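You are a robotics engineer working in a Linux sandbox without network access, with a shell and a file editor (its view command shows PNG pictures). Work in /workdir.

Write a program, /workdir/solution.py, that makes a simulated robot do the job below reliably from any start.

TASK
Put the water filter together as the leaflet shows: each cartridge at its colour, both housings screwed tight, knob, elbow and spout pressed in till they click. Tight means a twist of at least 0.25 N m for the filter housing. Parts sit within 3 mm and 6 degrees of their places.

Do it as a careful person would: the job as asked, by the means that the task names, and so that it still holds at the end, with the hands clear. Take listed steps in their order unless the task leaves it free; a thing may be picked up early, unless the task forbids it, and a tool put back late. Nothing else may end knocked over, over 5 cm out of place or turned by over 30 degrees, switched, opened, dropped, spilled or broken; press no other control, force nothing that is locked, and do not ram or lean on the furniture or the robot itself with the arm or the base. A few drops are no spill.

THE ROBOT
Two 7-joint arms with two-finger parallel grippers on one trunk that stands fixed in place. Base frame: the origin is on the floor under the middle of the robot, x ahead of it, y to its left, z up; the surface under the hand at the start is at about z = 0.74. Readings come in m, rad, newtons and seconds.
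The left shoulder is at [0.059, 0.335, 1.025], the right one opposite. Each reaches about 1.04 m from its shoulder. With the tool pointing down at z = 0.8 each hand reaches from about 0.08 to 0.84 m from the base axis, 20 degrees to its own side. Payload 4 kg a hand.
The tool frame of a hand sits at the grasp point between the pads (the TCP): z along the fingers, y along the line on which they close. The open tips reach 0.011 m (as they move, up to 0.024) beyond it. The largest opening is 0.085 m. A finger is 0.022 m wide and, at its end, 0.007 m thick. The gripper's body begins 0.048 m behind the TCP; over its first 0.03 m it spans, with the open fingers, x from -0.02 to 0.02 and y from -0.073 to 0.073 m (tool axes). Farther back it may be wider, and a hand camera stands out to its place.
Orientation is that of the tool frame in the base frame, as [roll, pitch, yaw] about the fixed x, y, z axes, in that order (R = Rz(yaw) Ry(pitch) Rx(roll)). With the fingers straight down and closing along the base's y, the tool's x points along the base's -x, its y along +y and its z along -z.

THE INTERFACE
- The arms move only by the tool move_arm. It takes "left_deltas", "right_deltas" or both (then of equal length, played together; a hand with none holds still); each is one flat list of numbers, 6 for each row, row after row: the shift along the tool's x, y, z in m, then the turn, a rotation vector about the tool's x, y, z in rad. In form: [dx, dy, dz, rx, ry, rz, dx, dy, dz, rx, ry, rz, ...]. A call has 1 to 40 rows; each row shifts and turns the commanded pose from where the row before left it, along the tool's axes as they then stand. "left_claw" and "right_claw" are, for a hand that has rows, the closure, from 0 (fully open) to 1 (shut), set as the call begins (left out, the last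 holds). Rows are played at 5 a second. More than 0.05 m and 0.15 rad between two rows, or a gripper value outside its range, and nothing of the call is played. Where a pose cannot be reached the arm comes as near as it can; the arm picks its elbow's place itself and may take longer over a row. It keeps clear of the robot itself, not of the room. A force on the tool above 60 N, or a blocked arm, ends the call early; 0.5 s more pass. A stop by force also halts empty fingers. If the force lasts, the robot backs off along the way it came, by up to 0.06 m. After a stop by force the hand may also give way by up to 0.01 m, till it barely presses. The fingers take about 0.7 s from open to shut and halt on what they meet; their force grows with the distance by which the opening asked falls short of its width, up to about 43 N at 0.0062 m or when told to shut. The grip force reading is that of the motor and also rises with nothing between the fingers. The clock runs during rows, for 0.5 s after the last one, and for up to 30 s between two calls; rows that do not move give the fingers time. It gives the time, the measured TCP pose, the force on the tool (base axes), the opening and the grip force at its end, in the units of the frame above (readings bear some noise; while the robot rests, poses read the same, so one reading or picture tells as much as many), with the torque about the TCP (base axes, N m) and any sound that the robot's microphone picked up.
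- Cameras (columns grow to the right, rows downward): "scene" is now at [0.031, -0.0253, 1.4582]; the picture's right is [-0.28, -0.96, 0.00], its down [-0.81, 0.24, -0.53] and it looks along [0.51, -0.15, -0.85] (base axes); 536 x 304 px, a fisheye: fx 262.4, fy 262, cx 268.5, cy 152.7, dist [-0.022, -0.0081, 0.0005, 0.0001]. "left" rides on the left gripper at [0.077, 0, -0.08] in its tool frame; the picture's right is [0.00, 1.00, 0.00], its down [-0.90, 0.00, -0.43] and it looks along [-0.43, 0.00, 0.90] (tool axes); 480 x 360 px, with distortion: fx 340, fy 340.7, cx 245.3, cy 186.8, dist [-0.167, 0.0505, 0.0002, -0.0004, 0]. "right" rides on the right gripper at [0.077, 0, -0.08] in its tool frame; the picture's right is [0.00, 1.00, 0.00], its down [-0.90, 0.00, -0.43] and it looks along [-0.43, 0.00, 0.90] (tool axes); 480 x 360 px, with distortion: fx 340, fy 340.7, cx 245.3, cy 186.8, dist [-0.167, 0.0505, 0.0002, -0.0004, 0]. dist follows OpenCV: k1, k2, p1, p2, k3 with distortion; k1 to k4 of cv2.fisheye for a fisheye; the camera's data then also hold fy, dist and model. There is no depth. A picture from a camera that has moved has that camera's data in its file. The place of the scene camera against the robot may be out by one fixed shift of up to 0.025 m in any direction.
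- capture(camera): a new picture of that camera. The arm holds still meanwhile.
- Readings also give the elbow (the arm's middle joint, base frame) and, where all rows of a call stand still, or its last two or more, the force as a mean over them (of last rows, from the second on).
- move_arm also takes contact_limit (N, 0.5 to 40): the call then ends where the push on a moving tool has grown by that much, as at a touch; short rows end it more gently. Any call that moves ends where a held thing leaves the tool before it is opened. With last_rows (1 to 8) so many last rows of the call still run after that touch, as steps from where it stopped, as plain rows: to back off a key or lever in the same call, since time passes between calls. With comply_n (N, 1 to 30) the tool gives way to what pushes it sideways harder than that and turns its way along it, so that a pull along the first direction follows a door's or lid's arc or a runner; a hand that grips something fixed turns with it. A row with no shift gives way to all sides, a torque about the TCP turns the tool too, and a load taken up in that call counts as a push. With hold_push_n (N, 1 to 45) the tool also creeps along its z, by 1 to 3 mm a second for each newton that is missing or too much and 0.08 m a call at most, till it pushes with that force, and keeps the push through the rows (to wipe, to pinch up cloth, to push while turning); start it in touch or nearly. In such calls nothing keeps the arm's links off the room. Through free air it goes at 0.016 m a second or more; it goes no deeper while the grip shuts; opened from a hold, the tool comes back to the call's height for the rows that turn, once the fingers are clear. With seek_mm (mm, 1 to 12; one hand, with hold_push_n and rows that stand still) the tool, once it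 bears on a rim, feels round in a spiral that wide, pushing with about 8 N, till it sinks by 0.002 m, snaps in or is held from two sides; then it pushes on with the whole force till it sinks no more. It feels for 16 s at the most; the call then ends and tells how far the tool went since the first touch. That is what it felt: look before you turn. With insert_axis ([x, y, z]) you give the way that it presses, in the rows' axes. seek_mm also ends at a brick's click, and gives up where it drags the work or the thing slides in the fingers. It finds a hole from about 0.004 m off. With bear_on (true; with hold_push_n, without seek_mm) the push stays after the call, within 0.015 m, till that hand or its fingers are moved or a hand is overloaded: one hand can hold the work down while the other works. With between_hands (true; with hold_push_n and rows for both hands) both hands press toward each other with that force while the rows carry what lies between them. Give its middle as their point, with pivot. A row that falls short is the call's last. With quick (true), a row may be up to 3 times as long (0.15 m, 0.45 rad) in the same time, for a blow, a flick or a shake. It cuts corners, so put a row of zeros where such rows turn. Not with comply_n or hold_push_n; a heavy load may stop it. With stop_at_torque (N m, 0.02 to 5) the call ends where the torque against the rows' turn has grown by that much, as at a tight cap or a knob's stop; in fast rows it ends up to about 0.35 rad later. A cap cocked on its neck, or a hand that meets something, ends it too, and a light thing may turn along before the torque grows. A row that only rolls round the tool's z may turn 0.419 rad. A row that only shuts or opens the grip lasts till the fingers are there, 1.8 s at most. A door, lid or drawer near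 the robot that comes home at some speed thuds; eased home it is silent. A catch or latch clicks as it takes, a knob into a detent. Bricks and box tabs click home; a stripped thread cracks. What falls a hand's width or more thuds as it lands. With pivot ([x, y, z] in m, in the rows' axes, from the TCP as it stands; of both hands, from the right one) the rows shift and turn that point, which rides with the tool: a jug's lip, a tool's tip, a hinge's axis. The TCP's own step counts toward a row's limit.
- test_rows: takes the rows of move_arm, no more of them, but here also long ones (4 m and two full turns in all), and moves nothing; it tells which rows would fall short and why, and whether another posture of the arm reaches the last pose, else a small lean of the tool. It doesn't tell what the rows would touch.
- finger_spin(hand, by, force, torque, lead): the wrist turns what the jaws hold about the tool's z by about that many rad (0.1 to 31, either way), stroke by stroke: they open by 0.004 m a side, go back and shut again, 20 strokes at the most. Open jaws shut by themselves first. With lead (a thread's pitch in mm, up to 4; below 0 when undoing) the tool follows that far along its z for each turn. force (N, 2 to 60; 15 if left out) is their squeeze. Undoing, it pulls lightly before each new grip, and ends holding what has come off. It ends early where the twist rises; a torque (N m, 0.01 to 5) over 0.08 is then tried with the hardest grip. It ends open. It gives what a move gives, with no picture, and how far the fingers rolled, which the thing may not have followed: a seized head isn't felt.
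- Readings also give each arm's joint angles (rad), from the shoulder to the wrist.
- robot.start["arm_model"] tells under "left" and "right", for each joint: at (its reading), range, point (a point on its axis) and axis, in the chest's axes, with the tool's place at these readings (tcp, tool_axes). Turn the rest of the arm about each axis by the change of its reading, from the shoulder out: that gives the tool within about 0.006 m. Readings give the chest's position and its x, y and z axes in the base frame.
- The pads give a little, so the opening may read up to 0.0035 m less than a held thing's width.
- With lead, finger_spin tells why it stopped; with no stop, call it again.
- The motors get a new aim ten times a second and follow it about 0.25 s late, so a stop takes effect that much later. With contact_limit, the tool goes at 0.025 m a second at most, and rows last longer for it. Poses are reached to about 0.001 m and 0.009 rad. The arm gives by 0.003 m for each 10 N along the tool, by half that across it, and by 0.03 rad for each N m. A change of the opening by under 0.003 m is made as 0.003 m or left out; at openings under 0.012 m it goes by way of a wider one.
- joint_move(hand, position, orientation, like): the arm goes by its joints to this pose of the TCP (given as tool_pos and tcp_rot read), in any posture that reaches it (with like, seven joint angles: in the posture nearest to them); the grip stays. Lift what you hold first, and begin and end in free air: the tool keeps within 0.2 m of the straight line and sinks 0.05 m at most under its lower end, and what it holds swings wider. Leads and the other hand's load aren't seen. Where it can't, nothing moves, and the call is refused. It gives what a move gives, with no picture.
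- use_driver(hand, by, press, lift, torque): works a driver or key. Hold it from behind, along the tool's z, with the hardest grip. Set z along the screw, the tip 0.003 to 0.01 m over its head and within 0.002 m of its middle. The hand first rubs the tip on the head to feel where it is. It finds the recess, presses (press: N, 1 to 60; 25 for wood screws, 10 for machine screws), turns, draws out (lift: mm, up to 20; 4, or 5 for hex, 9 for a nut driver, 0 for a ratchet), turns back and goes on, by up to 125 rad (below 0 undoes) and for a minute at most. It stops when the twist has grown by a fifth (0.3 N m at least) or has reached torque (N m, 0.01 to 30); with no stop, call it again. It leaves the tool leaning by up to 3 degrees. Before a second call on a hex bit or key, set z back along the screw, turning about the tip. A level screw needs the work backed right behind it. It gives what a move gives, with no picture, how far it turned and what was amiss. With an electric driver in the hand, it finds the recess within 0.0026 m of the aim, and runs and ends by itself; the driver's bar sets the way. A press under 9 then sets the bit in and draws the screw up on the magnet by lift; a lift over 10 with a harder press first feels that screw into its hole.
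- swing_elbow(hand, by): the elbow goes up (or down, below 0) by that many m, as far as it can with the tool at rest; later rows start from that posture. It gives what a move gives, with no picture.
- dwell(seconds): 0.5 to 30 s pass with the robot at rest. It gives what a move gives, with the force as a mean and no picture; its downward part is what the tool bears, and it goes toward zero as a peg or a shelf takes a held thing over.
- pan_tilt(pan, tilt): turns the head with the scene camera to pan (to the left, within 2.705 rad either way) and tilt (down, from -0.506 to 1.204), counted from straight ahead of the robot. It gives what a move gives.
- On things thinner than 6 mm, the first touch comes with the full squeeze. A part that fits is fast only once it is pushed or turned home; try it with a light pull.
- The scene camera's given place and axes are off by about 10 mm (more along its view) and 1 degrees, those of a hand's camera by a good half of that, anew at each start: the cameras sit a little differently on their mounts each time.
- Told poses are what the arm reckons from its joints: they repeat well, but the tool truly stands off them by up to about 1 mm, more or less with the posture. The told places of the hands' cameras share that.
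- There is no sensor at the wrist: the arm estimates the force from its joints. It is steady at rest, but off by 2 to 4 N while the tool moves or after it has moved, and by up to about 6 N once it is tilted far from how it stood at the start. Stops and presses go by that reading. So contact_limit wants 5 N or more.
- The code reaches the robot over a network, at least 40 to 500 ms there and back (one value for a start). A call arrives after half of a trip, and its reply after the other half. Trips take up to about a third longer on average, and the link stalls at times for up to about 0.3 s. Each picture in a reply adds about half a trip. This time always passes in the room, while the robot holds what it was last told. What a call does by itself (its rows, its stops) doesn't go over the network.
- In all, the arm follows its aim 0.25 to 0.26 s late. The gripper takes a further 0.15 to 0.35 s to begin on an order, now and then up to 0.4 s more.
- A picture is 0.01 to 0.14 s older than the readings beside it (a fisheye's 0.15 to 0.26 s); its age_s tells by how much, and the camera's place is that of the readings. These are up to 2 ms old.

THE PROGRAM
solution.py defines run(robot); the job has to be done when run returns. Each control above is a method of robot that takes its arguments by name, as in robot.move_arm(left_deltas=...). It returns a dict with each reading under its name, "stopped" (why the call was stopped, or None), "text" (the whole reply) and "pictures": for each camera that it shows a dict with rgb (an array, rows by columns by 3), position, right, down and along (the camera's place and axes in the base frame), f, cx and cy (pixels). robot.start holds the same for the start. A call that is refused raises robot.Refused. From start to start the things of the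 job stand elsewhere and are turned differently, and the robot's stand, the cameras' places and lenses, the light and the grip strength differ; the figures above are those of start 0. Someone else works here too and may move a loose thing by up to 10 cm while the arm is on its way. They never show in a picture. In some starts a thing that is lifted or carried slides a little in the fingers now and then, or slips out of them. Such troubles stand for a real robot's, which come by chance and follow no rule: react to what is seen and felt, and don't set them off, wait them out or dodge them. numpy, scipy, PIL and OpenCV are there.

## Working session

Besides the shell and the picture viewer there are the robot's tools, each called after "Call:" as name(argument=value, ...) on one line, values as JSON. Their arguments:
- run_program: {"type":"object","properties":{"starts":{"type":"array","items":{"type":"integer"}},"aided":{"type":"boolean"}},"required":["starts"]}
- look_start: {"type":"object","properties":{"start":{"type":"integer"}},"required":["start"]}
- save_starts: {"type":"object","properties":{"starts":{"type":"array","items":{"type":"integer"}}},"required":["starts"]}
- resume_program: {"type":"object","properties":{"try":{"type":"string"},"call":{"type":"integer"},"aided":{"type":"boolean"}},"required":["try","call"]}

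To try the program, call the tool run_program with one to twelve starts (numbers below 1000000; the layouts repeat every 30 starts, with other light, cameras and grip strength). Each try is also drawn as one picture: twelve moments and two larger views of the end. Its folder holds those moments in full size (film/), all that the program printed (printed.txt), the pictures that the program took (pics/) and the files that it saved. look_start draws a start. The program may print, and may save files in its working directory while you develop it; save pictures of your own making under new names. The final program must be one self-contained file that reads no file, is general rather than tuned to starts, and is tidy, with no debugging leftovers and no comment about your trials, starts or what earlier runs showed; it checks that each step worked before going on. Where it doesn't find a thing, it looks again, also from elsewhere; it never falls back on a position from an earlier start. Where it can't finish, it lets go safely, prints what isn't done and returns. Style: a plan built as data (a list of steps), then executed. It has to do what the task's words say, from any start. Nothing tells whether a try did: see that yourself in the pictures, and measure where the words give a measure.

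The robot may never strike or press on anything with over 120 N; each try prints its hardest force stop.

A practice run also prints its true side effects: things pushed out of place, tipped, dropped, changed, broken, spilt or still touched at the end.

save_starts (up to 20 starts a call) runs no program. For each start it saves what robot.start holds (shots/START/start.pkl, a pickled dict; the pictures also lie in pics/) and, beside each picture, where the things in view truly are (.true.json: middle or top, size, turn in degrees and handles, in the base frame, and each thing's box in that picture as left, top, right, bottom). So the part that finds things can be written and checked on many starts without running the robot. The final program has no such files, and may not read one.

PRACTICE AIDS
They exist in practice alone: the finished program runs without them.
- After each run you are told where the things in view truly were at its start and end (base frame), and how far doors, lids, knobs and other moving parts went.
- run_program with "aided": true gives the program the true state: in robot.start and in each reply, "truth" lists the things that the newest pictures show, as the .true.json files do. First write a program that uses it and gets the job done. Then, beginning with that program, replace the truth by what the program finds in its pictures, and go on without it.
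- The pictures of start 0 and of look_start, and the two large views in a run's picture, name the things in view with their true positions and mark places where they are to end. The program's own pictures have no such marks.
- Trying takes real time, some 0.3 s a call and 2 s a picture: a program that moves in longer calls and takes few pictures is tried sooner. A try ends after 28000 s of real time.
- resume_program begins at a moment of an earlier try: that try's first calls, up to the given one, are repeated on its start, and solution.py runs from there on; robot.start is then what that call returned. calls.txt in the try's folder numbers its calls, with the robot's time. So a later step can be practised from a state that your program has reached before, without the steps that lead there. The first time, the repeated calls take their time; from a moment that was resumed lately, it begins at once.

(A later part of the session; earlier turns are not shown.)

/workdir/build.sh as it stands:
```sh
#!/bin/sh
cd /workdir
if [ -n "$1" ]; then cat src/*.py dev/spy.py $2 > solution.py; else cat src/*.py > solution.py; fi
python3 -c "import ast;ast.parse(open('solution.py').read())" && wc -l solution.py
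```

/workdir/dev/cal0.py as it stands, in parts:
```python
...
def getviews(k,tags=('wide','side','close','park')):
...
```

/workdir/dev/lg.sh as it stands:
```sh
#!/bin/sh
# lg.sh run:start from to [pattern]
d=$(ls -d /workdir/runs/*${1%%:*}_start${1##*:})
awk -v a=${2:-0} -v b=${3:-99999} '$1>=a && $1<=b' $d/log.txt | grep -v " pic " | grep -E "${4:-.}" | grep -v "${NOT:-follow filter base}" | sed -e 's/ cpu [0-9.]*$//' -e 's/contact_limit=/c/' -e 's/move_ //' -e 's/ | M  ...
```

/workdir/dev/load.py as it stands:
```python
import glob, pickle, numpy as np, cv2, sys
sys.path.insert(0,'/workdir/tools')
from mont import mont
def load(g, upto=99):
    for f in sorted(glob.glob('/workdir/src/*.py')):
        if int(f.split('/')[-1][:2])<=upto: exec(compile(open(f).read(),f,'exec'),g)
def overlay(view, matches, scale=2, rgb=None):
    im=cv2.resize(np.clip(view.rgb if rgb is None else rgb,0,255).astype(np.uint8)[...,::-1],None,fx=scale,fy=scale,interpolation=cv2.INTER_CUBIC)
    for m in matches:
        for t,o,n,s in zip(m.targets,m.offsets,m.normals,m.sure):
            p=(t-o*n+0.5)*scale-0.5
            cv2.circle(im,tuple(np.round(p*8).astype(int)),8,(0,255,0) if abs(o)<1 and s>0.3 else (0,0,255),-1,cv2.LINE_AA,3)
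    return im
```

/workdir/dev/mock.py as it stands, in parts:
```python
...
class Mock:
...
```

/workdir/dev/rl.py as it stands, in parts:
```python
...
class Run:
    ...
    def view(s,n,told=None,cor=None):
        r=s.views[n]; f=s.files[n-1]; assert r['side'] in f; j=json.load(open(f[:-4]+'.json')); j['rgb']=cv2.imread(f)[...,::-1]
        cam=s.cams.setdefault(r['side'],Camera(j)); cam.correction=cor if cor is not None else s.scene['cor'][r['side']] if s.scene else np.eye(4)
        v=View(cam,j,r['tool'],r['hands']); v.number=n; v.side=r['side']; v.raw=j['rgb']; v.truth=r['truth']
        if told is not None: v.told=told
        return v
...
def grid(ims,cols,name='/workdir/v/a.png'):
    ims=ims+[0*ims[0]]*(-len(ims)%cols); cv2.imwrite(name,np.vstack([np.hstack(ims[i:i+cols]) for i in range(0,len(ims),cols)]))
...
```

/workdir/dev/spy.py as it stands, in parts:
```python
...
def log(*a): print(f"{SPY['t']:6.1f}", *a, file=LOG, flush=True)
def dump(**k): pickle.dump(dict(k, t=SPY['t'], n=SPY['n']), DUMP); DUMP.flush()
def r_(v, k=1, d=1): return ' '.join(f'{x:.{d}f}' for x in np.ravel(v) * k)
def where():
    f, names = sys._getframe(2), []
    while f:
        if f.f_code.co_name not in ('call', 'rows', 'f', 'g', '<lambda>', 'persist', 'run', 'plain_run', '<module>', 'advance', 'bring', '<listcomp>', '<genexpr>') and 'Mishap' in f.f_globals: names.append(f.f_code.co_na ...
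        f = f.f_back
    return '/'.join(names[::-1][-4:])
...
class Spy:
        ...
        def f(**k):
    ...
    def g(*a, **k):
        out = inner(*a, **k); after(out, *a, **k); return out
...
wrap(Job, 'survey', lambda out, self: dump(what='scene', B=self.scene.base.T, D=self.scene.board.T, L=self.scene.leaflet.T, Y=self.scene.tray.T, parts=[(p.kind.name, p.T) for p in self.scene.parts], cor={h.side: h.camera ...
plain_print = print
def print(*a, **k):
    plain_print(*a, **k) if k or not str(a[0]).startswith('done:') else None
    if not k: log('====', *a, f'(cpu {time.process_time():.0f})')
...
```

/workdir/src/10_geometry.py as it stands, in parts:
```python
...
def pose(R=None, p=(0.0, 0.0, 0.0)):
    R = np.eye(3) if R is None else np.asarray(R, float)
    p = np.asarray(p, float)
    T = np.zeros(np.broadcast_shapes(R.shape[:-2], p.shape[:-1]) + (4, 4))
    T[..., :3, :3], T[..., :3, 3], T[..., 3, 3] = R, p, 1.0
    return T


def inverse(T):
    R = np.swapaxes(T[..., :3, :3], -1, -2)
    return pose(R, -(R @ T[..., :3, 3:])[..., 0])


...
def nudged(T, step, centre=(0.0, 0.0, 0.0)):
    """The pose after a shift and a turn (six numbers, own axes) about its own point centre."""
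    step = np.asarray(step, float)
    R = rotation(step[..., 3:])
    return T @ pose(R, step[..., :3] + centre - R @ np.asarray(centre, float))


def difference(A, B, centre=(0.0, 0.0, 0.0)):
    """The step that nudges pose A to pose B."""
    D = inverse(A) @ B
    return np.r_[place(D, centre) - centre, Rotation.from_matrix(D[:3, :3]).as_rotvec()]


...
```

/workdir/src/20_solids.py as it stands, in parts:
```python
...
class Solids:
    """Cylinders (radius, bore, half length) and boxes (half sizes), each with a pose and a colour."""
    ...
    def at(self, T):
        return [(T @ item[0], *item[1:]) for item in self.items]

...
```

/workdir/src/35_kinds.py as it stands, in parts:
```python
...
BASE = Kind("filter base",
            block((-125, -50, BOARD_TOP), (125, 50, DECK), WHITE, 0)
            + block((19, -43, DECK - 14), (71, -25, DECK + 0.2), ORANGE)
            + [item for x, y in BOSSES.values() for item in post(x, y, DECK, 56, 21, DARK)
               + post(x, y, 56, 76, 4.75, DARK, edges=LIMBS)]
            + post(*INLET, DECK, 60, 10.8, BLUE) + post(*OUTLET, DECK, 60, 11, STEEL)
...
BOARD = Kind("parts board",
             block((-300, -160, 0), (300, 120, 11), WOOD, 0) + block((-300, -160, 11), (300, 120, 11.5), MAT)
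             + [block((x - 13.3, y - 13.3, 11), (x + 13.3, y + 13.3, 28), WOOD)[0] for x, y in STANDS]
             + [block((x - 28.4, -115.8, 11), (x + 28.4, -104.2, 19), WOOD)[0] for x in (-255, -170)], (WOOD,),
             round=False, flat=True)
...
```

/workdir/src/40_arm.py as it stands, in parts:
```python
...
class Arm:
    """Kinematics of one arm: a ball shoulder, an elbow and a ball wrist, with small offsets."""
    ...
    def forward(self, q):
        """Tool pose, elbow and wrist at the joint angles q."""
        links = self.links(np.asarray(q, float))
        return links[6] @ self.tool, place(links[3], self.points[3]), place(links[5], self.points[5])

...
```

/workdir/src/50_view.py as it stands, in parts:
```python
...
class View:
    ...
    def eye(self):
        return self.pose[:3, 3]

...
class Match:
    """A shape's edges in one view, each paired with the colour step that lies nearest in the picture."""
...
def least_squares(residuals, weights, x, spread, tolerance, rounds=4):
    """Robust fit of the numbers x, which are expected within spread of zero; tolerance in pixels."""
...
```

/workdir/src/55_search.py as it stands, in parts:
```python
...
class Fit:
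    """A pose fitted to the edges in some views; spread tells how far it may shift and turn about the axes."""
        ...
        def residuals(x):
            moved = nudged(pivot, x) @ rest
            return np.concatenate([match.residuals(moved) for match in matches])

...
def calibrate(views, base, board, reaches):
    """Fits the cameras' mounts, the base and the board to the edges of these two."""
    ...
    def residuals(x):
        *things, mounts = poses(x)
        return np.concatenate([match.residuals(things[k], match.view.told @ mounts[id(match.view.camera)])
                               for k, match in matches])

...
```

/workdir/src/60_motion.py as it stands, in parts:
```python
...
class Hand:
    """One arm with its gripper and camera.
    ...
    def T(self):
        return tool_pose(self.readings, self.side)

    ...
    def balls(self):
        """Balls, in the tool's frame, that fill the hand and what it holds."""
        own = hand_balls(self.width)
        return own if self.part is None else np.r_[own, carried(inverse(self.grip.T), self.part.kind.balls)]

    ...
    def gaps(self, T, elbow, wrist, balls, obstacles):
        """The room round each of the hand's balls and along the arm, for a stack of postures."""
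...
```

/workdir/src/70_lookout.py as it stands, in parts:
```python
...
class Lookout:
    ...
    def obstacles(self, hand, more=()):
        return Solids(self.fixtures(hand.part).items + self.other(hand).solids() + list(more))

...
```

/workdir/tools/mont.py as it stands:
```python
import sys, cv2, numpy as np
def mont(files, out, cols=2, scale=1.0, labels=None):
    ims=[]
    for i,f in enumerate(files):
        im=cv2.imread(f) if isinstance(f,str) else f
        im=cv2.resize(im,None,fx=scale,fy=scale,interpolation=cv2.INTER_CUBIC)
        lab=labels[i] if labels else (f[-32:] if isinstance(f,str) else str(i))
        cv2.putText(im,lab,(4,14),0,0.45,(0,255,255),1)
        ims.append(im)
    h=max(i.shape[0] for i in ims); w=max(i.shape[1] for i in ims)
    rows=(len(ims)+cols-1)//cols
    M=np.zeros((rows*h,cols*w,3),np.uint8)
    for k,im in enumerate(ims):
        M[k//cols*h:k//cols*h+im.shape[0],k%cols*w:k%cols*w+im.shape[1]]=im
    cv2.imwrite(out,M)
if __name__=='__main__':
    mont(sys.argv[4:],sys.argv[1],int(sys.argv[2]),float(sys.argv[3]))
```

View /workdir/v/a.png

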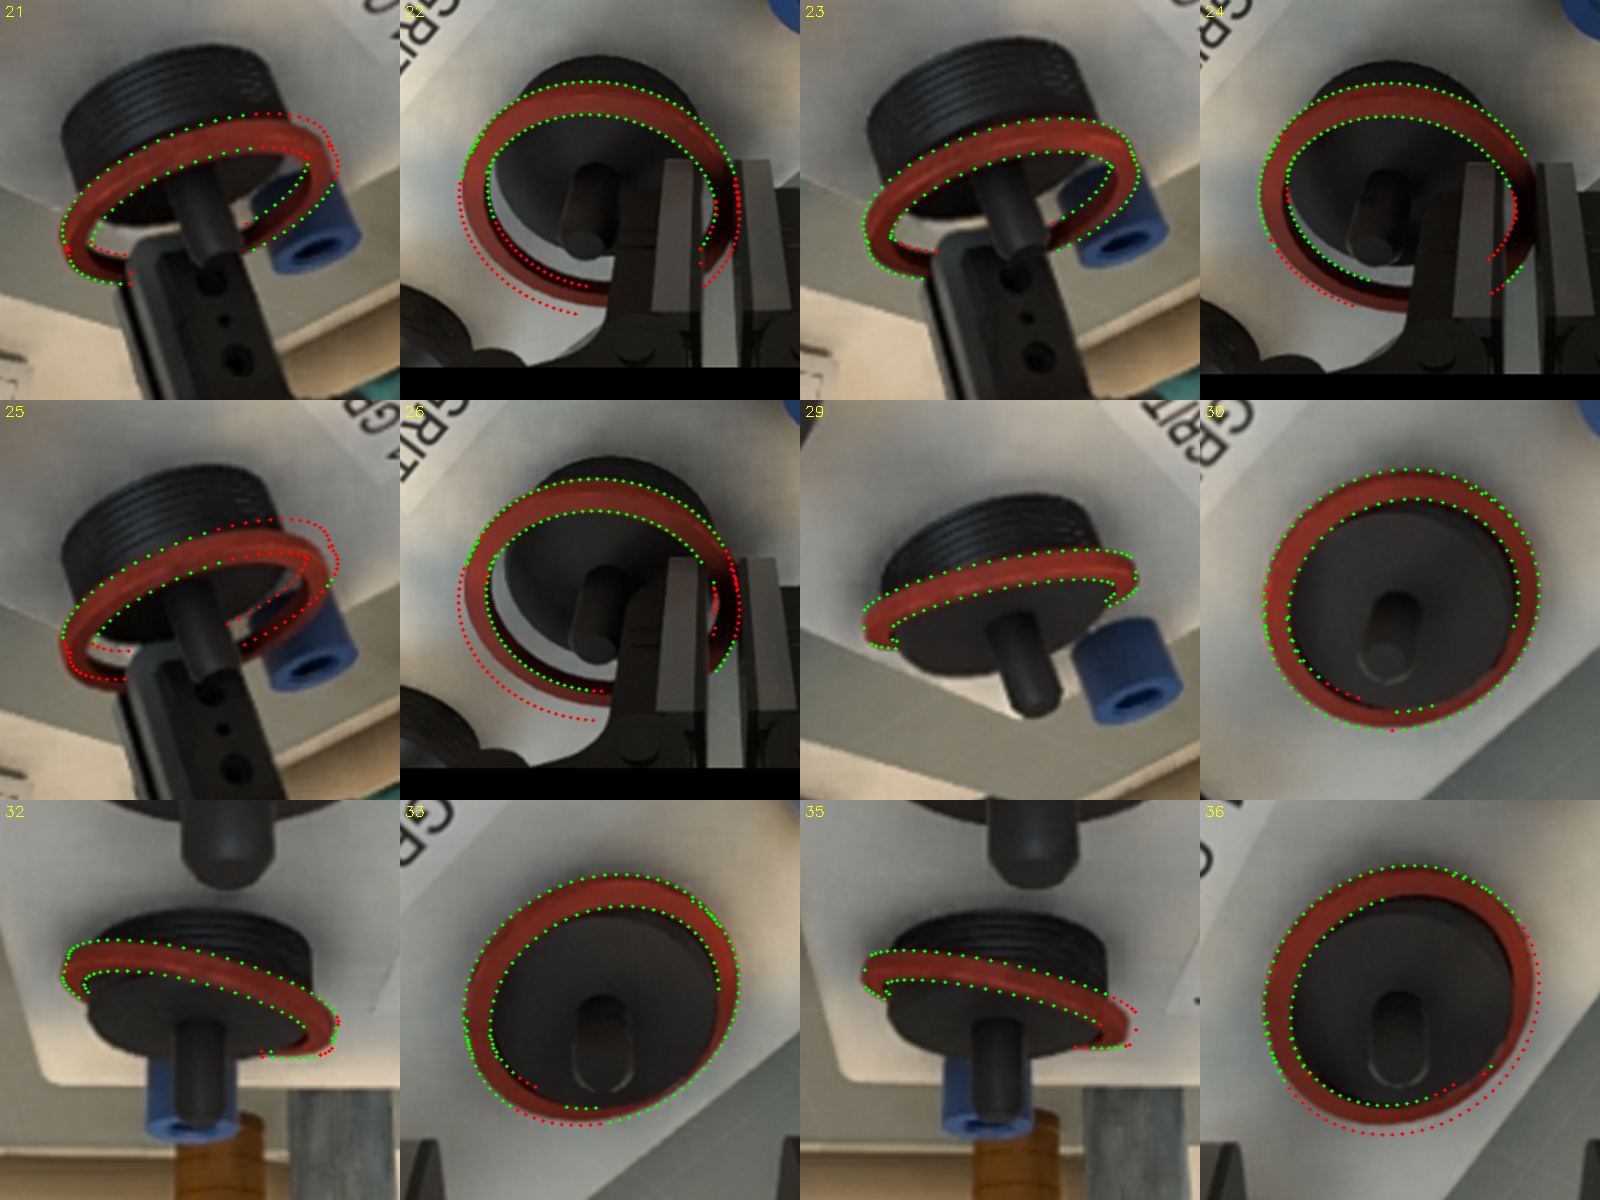

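```bash
cd /workdir; dev/lg.sh 014:9 0 143 "find|follow" ; cd dev; cat > /tmp/c.py <<'EOF'
from rl import *
for name in ('014:9','014:5','014:0','014:3'):
    R=Run(name); sc=R.scene
    print(name,{h:np.round(difference(np.eye(4),c)*1000,1) for h,c in sc['cor'].items()}, np.round(sc['B'][:3,3]*1000,1))
    V=[R.view(n) for n in range(1,17)]
    B,D,sh=calibrate(V,sc['B'],sc['D'],(6,4,3,2,2)); print('  again',sh,{h:np.round(difference(np.eye(4),c.correction)*1000,1) for h,c in R.cams.items()},np.round(B[:3,3]*1000,1))
    V+=[R.view(n) for n in range(19,23 if name!='014:9' else 29)] if name in('014:9','014:5') else []
    B,D,sh=calibrate(V,sc['B'],sc['D'],(10,8,6,4,3,2,2)); print('  more ',sh,{h:np.round(difference(np.eye(4),c.correction)*1000,1) for h,c in R.cams.items()},np.round(B[:3,3]*1000,1))
EOF
export OMP_NUM_THREADS=1 OPENBLAS_NUM_THREADS=1; PYTHONPATH=. python3 /tmp/c.py; python3 -c "
import pickle,numpy as np
c=pickle.load(open('cal0.pkl','rb'))
for k in (9,5,0,3): print(k,{h:np.round(x*1000,1) for h,x in c[k].items()})"
```

```text
 92.2 find resin cartridge 16 rating 0.75 ERR -0.4 -0.9 -0.9 tilt 0.1/0 true 637 -271 798
 92.2 find filter housing 16 rating 0.56 ERR 0.5 -1.6 -0.6 tilt 92.6/91 true 565 165 777
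 92.2 find filter housing 16 rating 0.40 ERR -0.5 -1.3 -0.0 tilt 89.9/91 true 583 284 777
 92.2 find sealing ring 16 rating 0.71 ERR -0.4 -1.1 -0.4 tilt 0.0/0 true 749 -265 761
 92.2 find sealing ring 16 rating 0.71 ERR -0.3 -1.1 -0.5 tilt 0.0/0 true 749 -180 761
 92.2 find valve knob 16 rating 0.56 ERR -1.4 -1.5 2.1 tilt 8.4/0 true 776 277 762
 92.2 find inlet elbow 16 rating 0.45 ERR 0.4 -1.5 0.3 tilt 96.3/91 yaw -1.1 true 725 210 760
 92.2 find swan neck spout 16 rating 0.34 ERR -0.3 -1.1 -5.2 tilt 3.6/4 yaw 1.8 true 674 200 817
 92.2 find pleated cartridge 16 rating 0.51 ERR -0.1 -1.2 -1.2 tilt 0.0/0 true 673 -208 798
 92.2 find centring ring 16 rating 0.70 ERR 0.3 0.1 0.4 tilt 2.6/0 true 498 -307 744
 92.2 find centring ring 16 rating 0.64 ERR -0.1 -1.5 -1.4 tilt 0.1/0 true 770 -78 756
 127.1 follow sealing ring close_in/locate/track [17] share 0.89 n 130 moved 2.3 0.9 -0.3 5.0deg ERR 2.0 -0.2 -0.7 tilt 0.8/0 true 749 -265 761
 130.8 follow sealing ring close_in/locate/track [17, 18] share 0.91 n 282 moved 0.1 0.0 0.3 5.2deg ERR 2.1 -0.1 -0.4 tilt 1.2/0 true 749 -265 761
9 {'left': array([ -4.3,   1.1,   1. ,   0.7,  -7.2, -10.8,  -1. ,   1. ,  -0. ,
        -1.9]), 'right': array([-1.6, -5.9,  4.7, -3.9,  2.9,  7.3, -1.3, -1.2, -0.4, -1.2])}
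5 {'left': array([-3.9, -3.7,  7.8,  8.4,  3.1,  7.2, -0.1,  0.3, -0.3,  0.7]), 'right': array([ 3.8,  1.7,  1.4,  0.3, 10.8,  7.8,  0.1,  1.2, -0.1, -0.1])}
0 {'left': array([ -0.3,   2.3,   1.5, -14.6,   8. ,  -2.3,   0.2,  -0.7,  -0.6,
        -0.9]), 'right': array([  1.8,   1.8,   3. ,  -6.8,   3.1, -14.7,  -0.7,   0.4,  -0.1,
         0.1])}
3 {'left': array([  5.5, -11.6,   3.8,  -5.5,   4.4,  -7. ,   0.3,   0.4,  -0.5,
        -0.7]), 'right': array([ 3.9, -5.3,  8.7, -4.8, -2.8, -2.2,  0.2, -0.1, -0.6, -0.9])}Traceback (most recent call last):
  File "/tmp/c.py", line 1, in <module>
    from rl import *
  File "/workdir/dev/rl.py", line 2, in <module>
    from load import *
  File "/workdir/dev/load.py", line 1, in <module>
    import glob, pickle, numpy as np, cv2, sys
ModuleNotFoundError: No module named 'cv2'
```

```bash
cd /workdir/dev; cp /tmp/c.py c1.py; export OMP_NUM_THREADS=1 OPENBLAS_NUM_THREADS=1; python3 c1.py; cat ../runs/014_start9/pics/000_left.json; echo; sed -n 1,45p ../runs/014_start9/log.txt | grep -c pic
```

```text
014:9 {'left': array([ -4.2,   0.2,   2.1,  -1. ,  -8.4, -12.2]), 'right': array([-2.6, -5.2,  5.2, -0.8,  2.2,  5.6])} [638.6 -11.2 739.2]
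  again 0.691591413827686 {'left': array([ -4. ,  -3. ,   2.3,  -8.3, -10.2, -14. ]), 'right': array([-1.3, -6. ,  5. , -3.7,  1.7,  5.2])} [639.7 -11.3 739.4]
  more  0.6246808103492338 {'left': array([ -3. ,  -2.9,   0. ,  -6.5,  -9.4, -11.9]), 'right': array([-0.9, -6.4,  5.1, -4.8,  0.6,  7.9])} [640.1 -11.1 739.1]
014:5 {'left': array([-3.8, -2.9,  8.1, 10.1,  3. ,  9.2]), 'right': array([ 4. ,  1.5,  1.7, -0.1, 10.7,  9.1])} [638.2 -59.9 739.6]
  again 0.8008590299798577 {'left': array([-3.8, -2.9,  8.1, 10.1,  3. ,  9.2]), 'right': array([ 4. ,  1.5,  1.7, -0.1, 10.7,  9.1])} [638.2 -59.9 739.7]
  more  0.7805828243515662 {'left': array([-4.7, -3.3,  7.6,  8.9,  4.9,  8.7]), 'right': array([ 3.5,  2.2,  1.4,  1.4, 12. ,  9.3])} [638.3 -60.1 740.1]
014:0 {'left': array([ -0.3,   2.2,   0.4, -15.9,   6.4,  -3.5]), 'right': array([  2.2,   2.4,   2.3,  -6.2,   2.1, -16.1])} [660.9  10.3 740.7]
  again 0.7967638708215181 {'left': array([ -0.3,   2.2,   0.4, -15.9,   6.4,  -3.5]), 'right': array([  2.2,   2.4,   2.3,  -6.2,   2.1, -16.1])} [660.9  10.3 740.7]
  more  0.7983030056899368 {'left': array([ -0.3,   2.2,   0.4, -15.9,   6.4,  -3.5]), 'right': array([  2.2,   2.4,   2.3,  -6.2,   2.1, -16. ])} [660.9  10.3 740.7]
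014:3 {'left': array([  5.9, -12. ,   3. ,  -7. ,   3. ,  -8.1]), 'right': array([ 3.7, -4.8,  8.1, -4.4, -2.5, -2.9])} [638.8 -59.8 740.2]
  again 0.8319331510907343 {'left': array([  5.9, -12. ,   3. ,  -7. ,   3. ,  -8.1]), 'right': array([ 3.7, -4.8,  8.1, -4.4, -2.6, -2.9])} [638.8 -59.8 740.2]
  more  0.8321764610217094 {'left': array([  5.9, -12. ,   3. ,  -7. ,   3. ,  -8.1]), 'right': array([ 3.7, -4.8,  8.1, -4.4, -2.6, -2.9])} [638.8 -59.8 740.2]
{"position": [0.3619, 0.1337, 1.1591], "right": [0.0024, 1.0, 0.0015], "down": [0.9017, -0.0028, 0.4323], "along": [0.4323, 0.0003, -0.9017], "f": 340.0, "cx": 245.3, "cy": 186.8, "fy": 340.7, "dist": [-0.167, 0.0505, 0.0002, -0.0004, 0], "model": "radial", "age_s": 0.026}
16
```

```bash
cd /workdir/dev; cat > c2.py <<'EOF'
from rl import *
R=Run(sys.argv[1]); sc=R.scene; ims=[]
for n in range(1,17):
    v=R.view(n); ms=[Match(v,BASE.shape,sc['B'],BOARD.shape.at(sc['D']),4),Match(v,BOARD.shape,sc['D'],BASE.shape.at(sc['B']),4)]
    im=overlay(v,ms,1); f=Fit(BASE,sc['B'],[v],BOARD.shape.at(sc['D']),(.003,.003,.0002,.001,.001,.01),(6,4,3,2,2))
    print(n,v.side,np.round(v.eye,2),[round(float(np.mean(m.sure*(np.abs(m.offsets)<1))),2) if len(m.sure) else 0 for m in ms],np.round((f.T-sc['B'])[:3,3]*1000,1),round(f.share,2))
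    if n>6: ims.append(im)
grid(ims[2:5]+ims[7:10],3)
EOF
export OMP_NUM_THREADS=1 OPENBLAS_NUM_THREADS=1; python3 c2.py 014:9; python3 - <<'EOF'
import json,glob
for k in (0,3,5,9,11,20):
    j=json.load(open(f'/workdir/shots/{k}/pics/000_left.json')) if glob.glob(f'/workdir/shots/{k}/pics/000_left.json') else json.load(open(sorted(glob.glob(f'/workdir/shots/{k}/pics/*left.json'))[0]))
    print(k,j['f'],j['fy'],j['cx'],j['cy'],j['dist'])
EOF
```

```text
1 left [0.48 0.18 1.17] [0.91, 0.75] [-0.2 -0.3 -0. ] 0.98
2 left [0.6  0.18 1.15] [0.31, 0.54] [ 1.2  0.1 -0. ] 0.81
3 left [0.52 0.44 1.17] [0.55, 0.45] [-0.9  2.5 -0. ] 1.0
4 right [ 0.48 -0.17  1.16] [0.94, 0.76] [ 0.4 -0.2 -0. ] 0.98
5 right [ 0.6  -0.18  1.14] [0.88, 0.72] [ 0.1 -0.3 -0. ] 0.8
6 right [ 0.52 -0.43  1.17] [0.7, 0.85] [ 0.9  2.4 -0. ] 0.97
7 left [0.67 0.3  1.07] [0.88, 0.5] [-0.3 -0.5 -0. ] 0.97
8 left [0.6  0.12 1.07] [0.71, 0.36] [ 0.1  0.8 -0. ] 0.91
9 left [ 0.64 -0.09  1.05] [0.96, 0.64] [0.  0.3 0.1] 0.99
10 left [0.56 0.06 1.05] [0.87, 0.6] [-0.6 -0.1 -0.1] 0.98
11 left [0.67 0.14 1.04] [0.84, 0.73] [-0.2 -0.8 -0.1] 0.98
12 right [ 0.67 -0.32  1.07] [0.92, 0.78] [ 0.4 -0.1 -0. ] 1.0
13 right [ 0.59 -0.14  1.06] [0.85, 0.63] [ 0.1  0.5 -0. ] 1.0
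14 right [0.64 0.07 1.04] [0.91, 0.65] [ 0.1  0.4 -0. ] 0.99
15 right [ 0.55 -0.09  1.04] [0.39, 0.61] [ 1.1 -1.  -0.2] 0.98
16 right [ 0.67 -0.16  1.03] [0.15, 0.19] [ 2.3  1.4 -0. ] 0.96
0 340.0 340.7 245.3 186.8 [-0.167, 0.0505, 0.0002, -0.0004, 0]
3 340.0 340.7 245.3 186.8 [-0.167, 0.0505, 0.0002, -0.0004, 0]
5 340.0 340.7 245.3 186.8 [-0.167, 0.0505, 0.0002, -0.0004, 0]
9 340.0 340.7 245.3 186.8 [-0.167, 0.0505, 0.0002, -0.0004, 0]
11 340.0 340.7 245.3 186.8 [-0.167, 0.0505, 0.0002, -0.0004, 0]
20 340.0 340.7 245.3 186.8 [-0.167, 0.0505, 0.0002, -0.0004, 0]
```

View /workdir/v/a.png

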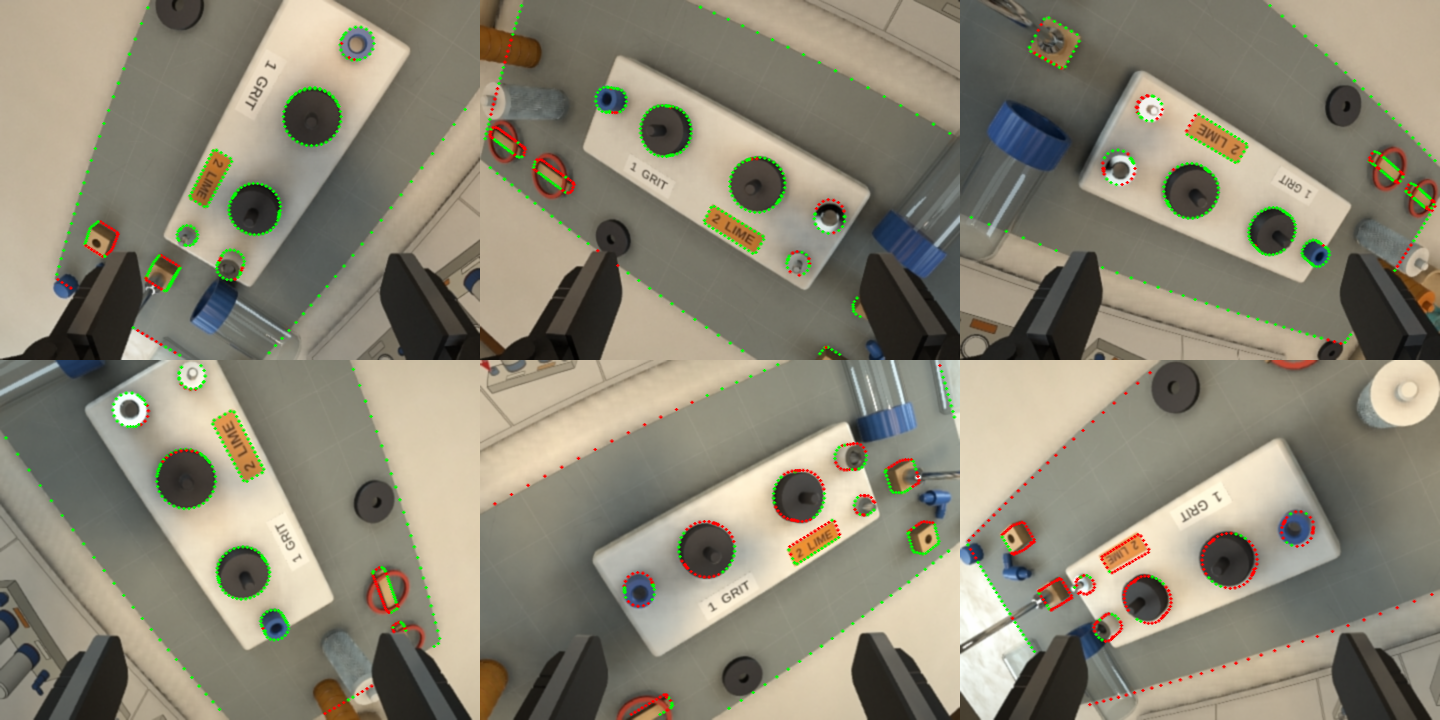

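```bash
cd /workdir/dev; cat > c3.py <<'EOF'
from cal0 import *
def one(k):
    d,cams,V,tr=getviews(k); S=d['S']; f=pickle.load(open(f'/workdir/data/fit{k}.pkl','rb')); st=d['start']; o=f'{k}'
    shots=[s for s in d['shots'] if s['tag'] in('wide','side','close','park')]
    for h,cam in cams.items():
        arm=Arm(st['arm_model'][h],pose(np.transpose(st['chest axes']),st['chest position'])); cam.correction=f['cor'][h]
        vs=[(v,np.array(s['readings'][h+'_joint angles'])) for v,s in zip(V,shots) if v.side==h]; ms=[]
        for v,q in vs:
            fit=Fit(BASE,f['B'],[v],BOARD.shape.at(f['D']),(.003,.003,.0002,.001,.001,.01),(6,4,3,2,2)); M=fit.T@inverse(f['B'])
            ms.append((q,[Match(v,BASE.shape,fit.T,BOARD.shape.at(f['D']),2),Match(v,BOARD.shape,M@f['D'],BASE.shape.at(f['B']),3)]))
        W=np.concatenate([m.weights for q,mm_ in ms for m in mm_])
        def res(x):
            out=[]
            for q,mm_ in ms:
                E=arm.forward(q+x[10:17])[0]@inverse(arm.forward(q)[0])
                out+=[m.residuals(nudged(P,[*x[6:9],0,0,x[9]]),nudged(E@m.view.told,x[:6])) for m,P in zip(mm_,(f['B'],f['D']))]
            return np.concatenate(out)
        for js in (1e-6,.003):
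            x=np.r_[difference(np.eye(4),cam.correction),np.zeros(11)]
            for tol in (4,2,1,1): x=least_squares(res,W,x,[.006]*3+[.01]*3+[.001]*3+[.002]+[js]*7,tol)
            r=res(x); o+=f'\n  {h[0]} med {np.median(np.abs(r[W>.1])):.2f} in {np.sum(W*(np.abs(r)<.6))/W.sum():.2f} mount {np.round(x[:6]*1000,1)} base {np.round((nudged(f["B"],[*x[6:9],0,0,0])-S)[:3,3]*1000,1)} '+(f'{np.round(x[10:]*1000,1)}' if js>1e-4 else '')
    return o
np.set_printoptions(linewidth=200,suppress=True)
for o in Pool(2).imap(one,list(map(int,sys.argv[1:]))): print(o)
EOF
export OMP_NUM_THREADS=1 OPENBLAS_NUM_THREADS=1; python3 c3.py 9 5 0 11 17 22; grep -n -m14 -E "joint_move|capture" ../runs/014_start9/calls.txt | cut -c1-150; python3 - <<'EOF'
import json,glob
for k in (9,5,0,3): print(k,[json.load(open(f))['age_s'] for f in sorted(glob.glob(f'/workdir/runs/014_start{k}/pics/*.json'))[3:19]])
EOF
```

```text
9
  l med 0.41 in 0.65 mount [ -4.4   0.9   1.    0.3  -6.9 -10.6] base [-1.  -1.1 -0.1] 
  l med 0.21 in 0.82 mount [-5.   0.6  0.8 -0.2 -6.  -6.4] base [-0.1 -1.6  0.5] [-2.3  1.4 -1.1 -1.9 -2.   0.  -1. ]
  r med 0.27 in 0.77 mount [-1.7 -5.8  4.8 -3.7  3.   7.5] base [ 1.2 -1.3 -0.4] 
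  r med 0.23 in 0.77 mount [-1.6 -6.1  4.8 -4.5  2.8  7.3] base [ 1.2 -0.6  0.4] [-0.6 -0.3 -1.8 -0.7  0.1  0.6 -0.1]
5
  l med 0.25 in 0.80 mount [-4.  -3.8  7.8  8.1  3.5  7.2] base [-0.3 -0.1 -0.3] 
  l med 0.25 in 0.81 mount [-3.9 -3.8  8.   8.5  3.5  7.7] base [-0.5 -0.3 -1.1] [ 0.6  0.4  1.1  1.1 -0.6 -1.3  0.3]
  r med 0.26 in 0.73 mount [ 3.9  1.8  1.4  0.6 10.6  7.6] base [-1.2  0.  -0. ] 
  r med 0.24 in 0.74 mount [ 4.1  2.   1.7  1.2 10.1  7.1] base [-0.7 -0.1  0.1] [ 0.9 -0.5  1.8 -1.2 -1.1  0.5  0. ]
0
  l med 0.38 in 0.69 mount [ -0.3   2.3   1.5 -14.7   8.   -2.3] base [-0.7 -0.2 -0.5] 
  l med 0.32 in 0.71 mount [ -0.5   1.8   2.1 -15.8   8.3   0. ] base [-0.1  0.3 -0.1] [-1.8 -1.6  0.8 -0.1 -2.4  0.4 -0.7]
  r med 0.20 in 0.84 mount [  1.7   1.8   3.1  -6.8   3.2 -14.9] base [ 0.4  0.7 -0.1] 
  r med 0.19 in 0.84 mount [  1.8   1.7   3.   -7.2   2.6 -12.8] base [0.2 0.9 0.4] [-0.4 -0.4 -1.2 -0.2  0.3  0.8  1.2]
11
  l med 0.30 in 0.77 mount [ 5.6 -2.3  1.  -2.1  2.1  4.5] base [ 0.4 -0.7  0.7] 
  l med 0.25 in 0.79 mount [ 5.8 -2.1  0.5 -2.1  1.9  2.1] base [-0.2 -0.3  0.5] [ 0.2  0.5 -0.2  0.6  1.1  0.5  0.4]
  r med 0.32 in 0.71 mount [ -4.   -4.9  12.2 -14.   -1.3   2.5] base [-0.1 -0.1 -0.5] 
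  r med 0.31 in 0.73 mount [ -3.9  -5.3  12.8 -14.3  -1.6   2.2] base [ 0.7 -0.5 -0.6] [-0.6 -1.9  1.8  1.2 -1.6 -1.6  0.3]
17
  l med 0.21 in 0.81 mount [-1.  -4.7  0.5 -4.8  6.3 -2.5] base [0.7 0.4 0.2] 
  l med 0.20 in 0.81 mount [-1.  -4.8  0.6 -5.   6.2 -1.6] base [0.9 0.3 0.5] [-1.  -0.6 -0.7  0.4 -0.3 -0.3 -0.4]
  r med 0.31 in 0.70 mount [-3.4  3.6 11.4 -4.5  4.5  6.5] base [ 0.6  1.3 -0.3] 
  r med 0.28 in 0.73 mount [-3.5  3.6 11.2 -5.   4.   8.4] base [-0.2  0.5 -0.3] [-0.2 -1.3  0.7  2.2 -0.4 -0.4  0.4]
22
  l med 0.27 in 0.80 mount [ 0.2  1.6  1.7 14.9  3.4  7.7] base [ 0.   0.8 -0.1] 
  l med 0.20 in 0.81 mount [-0.2  1.4  1.6 14.4  4.3  8.2] base [0.  0.2 0.1] [-1.7  0.8 -2.3  0.1 -0.1 -0.4  0.7]
  r med 0.37 in 0.71 mount [ -9.3   2.7 -10.5  -1.5   0.5  -0.4] base [-0.1  0.5 -0.5] 
  r med 0.34 in 0.71 mount [ -9.2   2.7 -10.4  -1.2   0.4  -1. ] base [ 0.4  0.7 -0.4] [ 0.3  0.   0.5 -0.8 -0.4  0.   0. ]
2:2 3.2 s joint_move
3:3 6.7 s joint_move
4:4 6.8 s capture
5:5 9.3 s joint_move
6:6 9.4 s capture
7:7 12.7 s joint_move
8:8 14.4 s joint_move
9:9 14.5 s capture
10:10 16.1 s joint_move
11:11 18.6 s joint_move
12:12 18.7 s capture
13:13 21.1 s joint_move
14:14 21.2 s capture
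15:15 24.7 s joint_move
9 [0.026, 0.043, 0.038, 0.038, 0.046, 0.05, 0.034, 0.027, 0.04, 0.023, 0.032, 0.044, 0.051, 0.031, 0.024, 0.036]
5 [0.05, 0.036, 0.032, 0.021, 0.031, 0.043, 0.045, 0.033, 0.047, 0.035, 0.036, 0.051, 0.052, 0.037, 0.035, 0.026]
0 [0.013, 0.033, 0.019, 0.034, 0.014, 0.02, 0.025, 0.04, 0.02, 0.027, 0.033, 0.017, 0.023, 0.033, 0.019, 0.029]
3 [0.129, 0.107, 0.132, 0.124, 0.129, 0.141, 0.11, 0.112, 0.122, 0.135, 0.122, 0.11, 0.133, 0.115, 0.111, 0.114]
```

```bash
cd /workdir; python3 - <<'EOF'
s=open('dev/spy.py').read()
s=s.replace("plain_print = print","""plain_route = Hand.route
def route(hand, goal, obstacles, chance):
    c = time.process_time()
    try: return plain_route(hand, goal, obstacles, chance)
    finally:
        if time.process_time() - c > 2: log('  slow route', where(), f'{time.process_time() - c:.0f} s'); dump(what='route', side=hand.side, q=hand.q, goal=goal, balls=hand.balls(), obstacles=obstacles.items, readings={k: v for k, v in hand.readings.items() if k.startswith(('left', 'right'))})
Hand.route = route
plain_print = print""")
open('dev/spy.py','w').write(s)
EOF
export OMP_NUM_THREADS=1 OPENBLAS_NUM_THREADS=1; ./build.sh dev; timeout 560 python3 dev/dry2.py 3 1 2 4 6 7 8 10 11 12 2>&1 | tail -60
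```

```text
2037 solution.py
end 825.3 calls 448 pics 128 cpu 64
3 t 825 calls 320
elbow clicked into the blue port: no free way for the right hand
elbow clicked into the blue port: no free way for the right hand
end 797.3 calls 437 pics 127 cpu 91
2 t 797 calls 310
end 827.5 calls 447 pics 127 cpu 113
4 t 827 calls 320
sealing ring round the white boss: a filter housing was not found
sealing ring round the white boss: a filter housing was not found
sealing ring round the white boss: a filter housing was not found
sealing ring round the white boss: a filter housing was not found
sealing ring round the white boss: a filter housing was not found
sealing ring round the white boss: a filter housing was not found
sealing ring round the white boss: a filter housing was not found
sealing ring round the white boss: a filter housing was not found
not done: sealing ring round the white boss
not done: sealing ring round the orange boss
not done: pleated cartridge on the white boss
not done: resin cartridge on the orange boss
not done: centring ring on the pleated cartridge
not done: centring ring on the resin cartridge
not done: housing screwed over the pleated cartridge
not done: housing screwed over the resin cartridge
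not done: knob clicked onto the valve
not done: elbow clicked into the blue port
not done: spout clicked into the chrome port
end 729.1 calls 331 pics 144 cpu 10
7 t 729 calls 187
pleated cartridge on the white boss: no free way for the left hand
resin cartridge on the orange boss: no free way for the left hand
elbow clicked into the blue port: no free way for the left hand
end 794.3 calls 437 pics 125 cpu 103
6 t 794 calls 312
end 875.8 calls 464 pics 127 cpu 55
8 t 876 calls 337
pleated cartridge on the white boss: there is no way to grip the pleated cartridge
pleated cartridge on the white boss: a pleated cartridge was not found
pleated cartridge on the white boss: a pleated cartridge was not found
pleated cartridge on the white boss: a pleated cartridge was not found
pleated cartridge on the white boss: a pleated cartridge was not found
pleated cartridge on the white boss: a pleated cartridge was not found
pleated cartridge on the white boss: a pleated cartridge was not found
pleated cartridge on the white boss: a pleated cartridge was not found
not done: pleated cartridge on the white boss
not done: resin cartridge on the orange boss
not done: centring ring on the pleated cartridge
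not done: centring ring on the resin cartridge
not done: housing screwed over the pleated cartridge
not done: housing screwed over the resin cartridge
not done: knob clicked onto the valve
not done: elbow clicked into the blue port
not done: spout clicked into the chrome port
end 817.4 calls 357 pics 150 cpu 29
11 t 817 calls 207
knob clicked onto the valve: no free way for the right hand
end 785.0 calls 429 pics 128 cpu 77
10 t 785 calls 301
end 851.3 calls 454 pics 130 cpu 56
12 t 851 calls 324
```

```bash
cd /workdir/dev; cat > r1.py <<'EOF'
from load import *
load(globals(),62)
from mock import Mock
import time
np.set_printoptions(linewidth=200,suppress=True,precision=3)
def recs(d):
    out=[]
    with open(d+'/dump.pkl','rb') as f:
        while True:
            try: out.append(pickle.load(f))
            except Exception: return out
if __name__=='__main__':
  for d in sys.argv[1:]:
    m=Mock(globals(),int(d.split('start')[-1]))
    for r in recs(d):
        if r['what']!='route': continue
        h=Hand(m,r['side'],dict(m.start)); h.readings.update(r['readings']); h.balls=lambda:r['balls']; ob=Solids(r['obstacles'])
        q=np.linspace(r['q'],r['goal'],12); g=h.gaps(*h.arm.forward(q),r['balls'],ob)
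        print(d[-8:],r['t'],r['side'],r['q'],r['goal'],'\n  from',h.arm.forward(q[0])[0][:3,3],'to',h.arm.forward(q[-1])[0][:3,3],'\n  room',g.min(1)*1000,g.argmin(1)-g.shape[1])
        if len(sys.argv)<9:
            t=time.process_time()
            try: w=h.route(r['goal'],ob,np.random.default_rng(1)); print('  ok',len(w),end='')
            except Mishap: print('  FAIL',end='')
            print(f' {time.process_time()-t:.1f}s')
EOF
export OMP_NUM_THREADS=1 OPENBLAS_NUM_THREADS=1; python3 r1.py /tmp/dry_start{3,2,6,10}; tail -5 /tmp/dry_start1/log.txt | cut -c1-200
```

```text
y_start3 426.3 left [-0.418  0.137  0.002  1.441 -0.     1.563 -0.366] [ 0.904  1.129 -0.5    0.92   1.237  1.448  0.436] 
  from [0.4  0.48 1.13] to [ 0.556 -0.152  0.871] 
  room [ 36.     36.     36.     36.     36.     36.     36.     28.15  -10.948 -29.636  -5.523  16.31 ] [-34 -34 -34 -34 -34 -34 -34  -1 -11 -26 -94  -7]
  FAIL 10.0s
y_start3 765.9 left [-0.418  0.137  0.002  1.441 -0.     1.563  0.419] [ 0.891  1.058 -0.519  1.014  1.28   1.277 -0.205] 
  from [0.4  0.48 1.13] to [ 0.556 -0.197  0.89 ] 
  room [ 36.     36.     36.     36.     36.     36.     36.     36.     -0.358 -21.09   -1.797  28.765] [ -34  -34  -34  -34  -34  -34  -34  -34   -8  -11  -83 -101]
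  FAIL 10.6s
y_start3 774.5 left [ 0.891  1.058 -0.519  1.014  1.28   1.277 -0.205] [-0.418  0.137  0.001  1.441 -0.     1.563  0.42 ] 
  from [ 0.556 -0.197  0.89 ] to [0.4  0.48 1.13] 
  room [ 28.765  -1.8   -21.086  -0.361  36.     36.     36.     36.     36.     36.     36.     36.   ] [-101  -83  -11   -8  -34  -34  -34  -34  -34  -34  -34  -34]
  FAIL 10.7s
y_start2 603.7 right [-0.418  0.136  0.001  1.442 -0.     1.564 -1.151] [ 0.664  0.989 -0.546  1.297  1.328  1.296  0.322] 
  from [ 0.4  -0.48  1.13] to [0.597 0.041 0.869] 
  room [ 36.     36.     36.     36.     36.     36.     36.     36.     -4.954 -21.807 -23.615  36.   ] [-34 -34 -34 -34 -34 -34 -34 -34  -7  -7 -67 -34]
  ok 3 3.8s
y_start2 616.2 right [ 0.664  0.989 -0.546  1.297  1.328  1.296  0.322] [-0.418  0.136  0.001  1.442 -0.     1.564 -0.89 ] 
  from [0.597 0.041 0.869] to [ 0.4  -0.48  1.13] 
  room [ 36.    -24.322 -19.866  -4.953  36.     36.     36.     36.     36.     36.     36.     36.   ] [-34 -67  -7  -7 -34 -34 -34 -34 -34 -34 -34 -34]
  FAIL 10.9s
y_start2 616.2 right [ 0.664  0.989 -0.546  1.297  1.328  1.296  0.322] [-0.418  0.136  0.001  1.442 -0.     1.564 -0.89 ] 
  from [0.597 0.041 0.869] to [ 0.4  -0.48  1.13] 
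  room [ 36.    -24.322 -19.866  -4.953  36.     36.     36.     36.     36.     36.     36.     36.   ] [-34 -67  -7  -7 -34 -34 -34 -34 -34 -34 -34 -34]
  FAIL 9.8s
y_start2 616.2 right [ 0.664  0.989 -0.546  1.297  1.328  1.296  0.322] [-0.418  0.136  0.001  1.442 -0.     1.564 -0.89 ] 
  from [0.597 0.041 0.869] to [ 0.4  -0.48  1.13] 
  room [ 36.    -24.322 -19.866  -4.953  36.     36.     36.     36.     36.     36.     36.     36.   ] [-34 -67  -7  -7 -34 -34 -34 -34 -34 -34 -34 -34]
  FAIL 9.7s
y_start6 203.6 left [-0.418  0.136  0.002  1.441 -0.     1.564 -0.104] [ 0.607  0.86  -0.605  1.523  1.328  1.301  0.219] 
  from [0.4  0.48 1.13] to [ 0.557 -0.     0.896] 
  room [ 36.     36.     36.     36.     36.     36.     36.     23.194 -12.852 -10.78  -11.591  28.152] [ -34  -34  -34  -34  -34  -34  -34   -8  -21  -33 -104   -7]
  FAIL 8.8s
y_start6 204.6 left [-0.418  0.136  0.002  1.441 -0.     1.564 -0.104] [ 0.607  0.86  -0.605  1.523  1.328  1.301  0.219] 
  from [0.4  0.48 1.13] to [ 0.557 -0.     0.896] 
  room [ 36.     36.     36.     36.     36.     36.     36.     23.194 -12.852 -10.78  -11.591  28.152] [ -34  -34  -34  -34  -34  -34  -34   -8  -21  -33 -104   -7]
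  FAIL 8.5s
y_start6 220.3 left [ 0.607  0.861 -0.605  1.523  1.329  1.301  0.219] [-0.418  0.136  0.001  1.441 -0.     1.564 -0.104] 
  from [ 0.557 -0.     0.896] to [0.4  0.48 1.13] 
  room [ 28.156  -7.817 -10.274   2.732  27.994  36.     36.     36.     36.     36.     36.     36.   ] [  -7 -102  -34  -11   -9  -34  -34  -34  -34  -34  -34  -34]
  FAIL 9.4s
y_start6 220.3 left [ 0.607  0.861 -0.605  1.523  1.329  1.301  0.219] [-0.418  0.136  0.001  1.441 -0.     1.564 -0.104] 
  from [ 0.557 -0.     0.896] to [0.4  0.48 1.13] 
  room [ 28.156  -7.817 -10.274   2.732  27.994  36.     36.     36.     36.     36.     36.     36.   ] [  -7 -102  -34  -11   -9  -34  -34  -34  -34  -34  -34  -34]
  FAIL 8.4s
y_start6 324.2 left [-0.418  0.136  0.002  1.441 -0.     1.564 -0.104] [ 0.486  0.626 -0.773  1.64   1.222  1.409  0.309] 
  from [0.4  0.48 1.13] to [0.512 0.045 0.999] 
  room [36.    36.    36.    36.    36.    36.    36.    19.95  -0.064  6.525  0.944 29.185] [ -34  -34  -34  -34  -34  -34  -34  -11  -11  -90 -103   -1]
  ok 3 0.4s
y_start6 619.0 right [-0.417  0.136  0.001  1.441 -0.     1.565  0.419] [ 0.89   1.137 -0.497  0.851  1.243  1.246  0.951] 
  from [ 0.4  -0.48  1.13] to [0.587 0.215 0.874] 
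  room [ 36.     36.     36.     36.     36.     36.     36.     36.     19.538  -2.926 -15.982  34.223] [-34 -34 -34 -34 -34 -34 -34 -34  -7 -67 -68 -11]
  ok 2 2.8s
y_start6 625.9 right [ 0.89   1.137 -0.497  0.851  1.243  1.246  0.951] [-0.417  0.136  0.001  1.441 -0.     1.565  0.681] 
  from [0.587 0.215 0.874] to [ 0.4  -0.48  1.13] 
  room [ 34.253 -15.299  -4.611  21.389  36.     36.     36.     36.     36.     36.     36.     36.   ] [-11 -68 -67  -7 -34 -34 -34 -34 -34 -34 -34 -34]
  ok 3 6.9s
y_start6 683.4 left [-0.418  0.136  0.002  1.441 -0.     1.564 -0.104] [-0.163  0.959 -1.227  2.01   1.922  0.885  1.304] 
  from [0.4  0.48 1.13] to [0.555 0.022 0.884] 
  room [36.    36.    36.    36.    36.    36.    36.    36.    36.    -1.748 -1.893 19.946] [ -34  -34  -34  -34  -34  -34  -34  -34  -34 -105 -131 -131]
  ok 3 7.2s
y_start6 740.9 left [-0.418  0.136  0.002  1.441 -0.     1.564 -0.104] [ 0.738  0.962 -0.555  1.305  1.287  1.354  0.285] 
  from [0.4  0.48 1.13] to [ 0.557 -0.065  0.884] 
  room [ 36.     36.     36.     36.     36.     36.     36.      4.417 -33.477 -16.01  -14.748  23.314] [ -34  -34  -34  -34  -34  -34  -34   -7  -11 -101 -100   -1]
  FAIL 8.6s
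_start10 585.2 right [-0.418  0.137  0.001  1.442 -0.     1.564 -2.461] [ 0.601  0.902 -0.585  1.48   1.42   1.081  0.655] 
  from [ 0.4  -0.48  1.13] to [0.586 0.065 0.872] 
  room [36.    36.    36.    36.    36.    36.    36.    36.    36.    -8.672 -2.103 23.965] [ -34  -34  -34  -34  -34  -34  -34  -34  -34 -136  -68  -11]
  FAIL 9.8s
 772.5 ==== not done: housing screwed over the pleated cartridge (cpu 28)
 772.5 ==== not done: housing screwed over the resin cartridge (cpu 28)
 772.5 ==== not done: knob clicked onto the valve (cpu 28)
 772.5 ==== not done: elbow clicked into the blue port (cpu 28)
 772.5 ==== not done: spout clicked into the chrome port (cpu 28)
```

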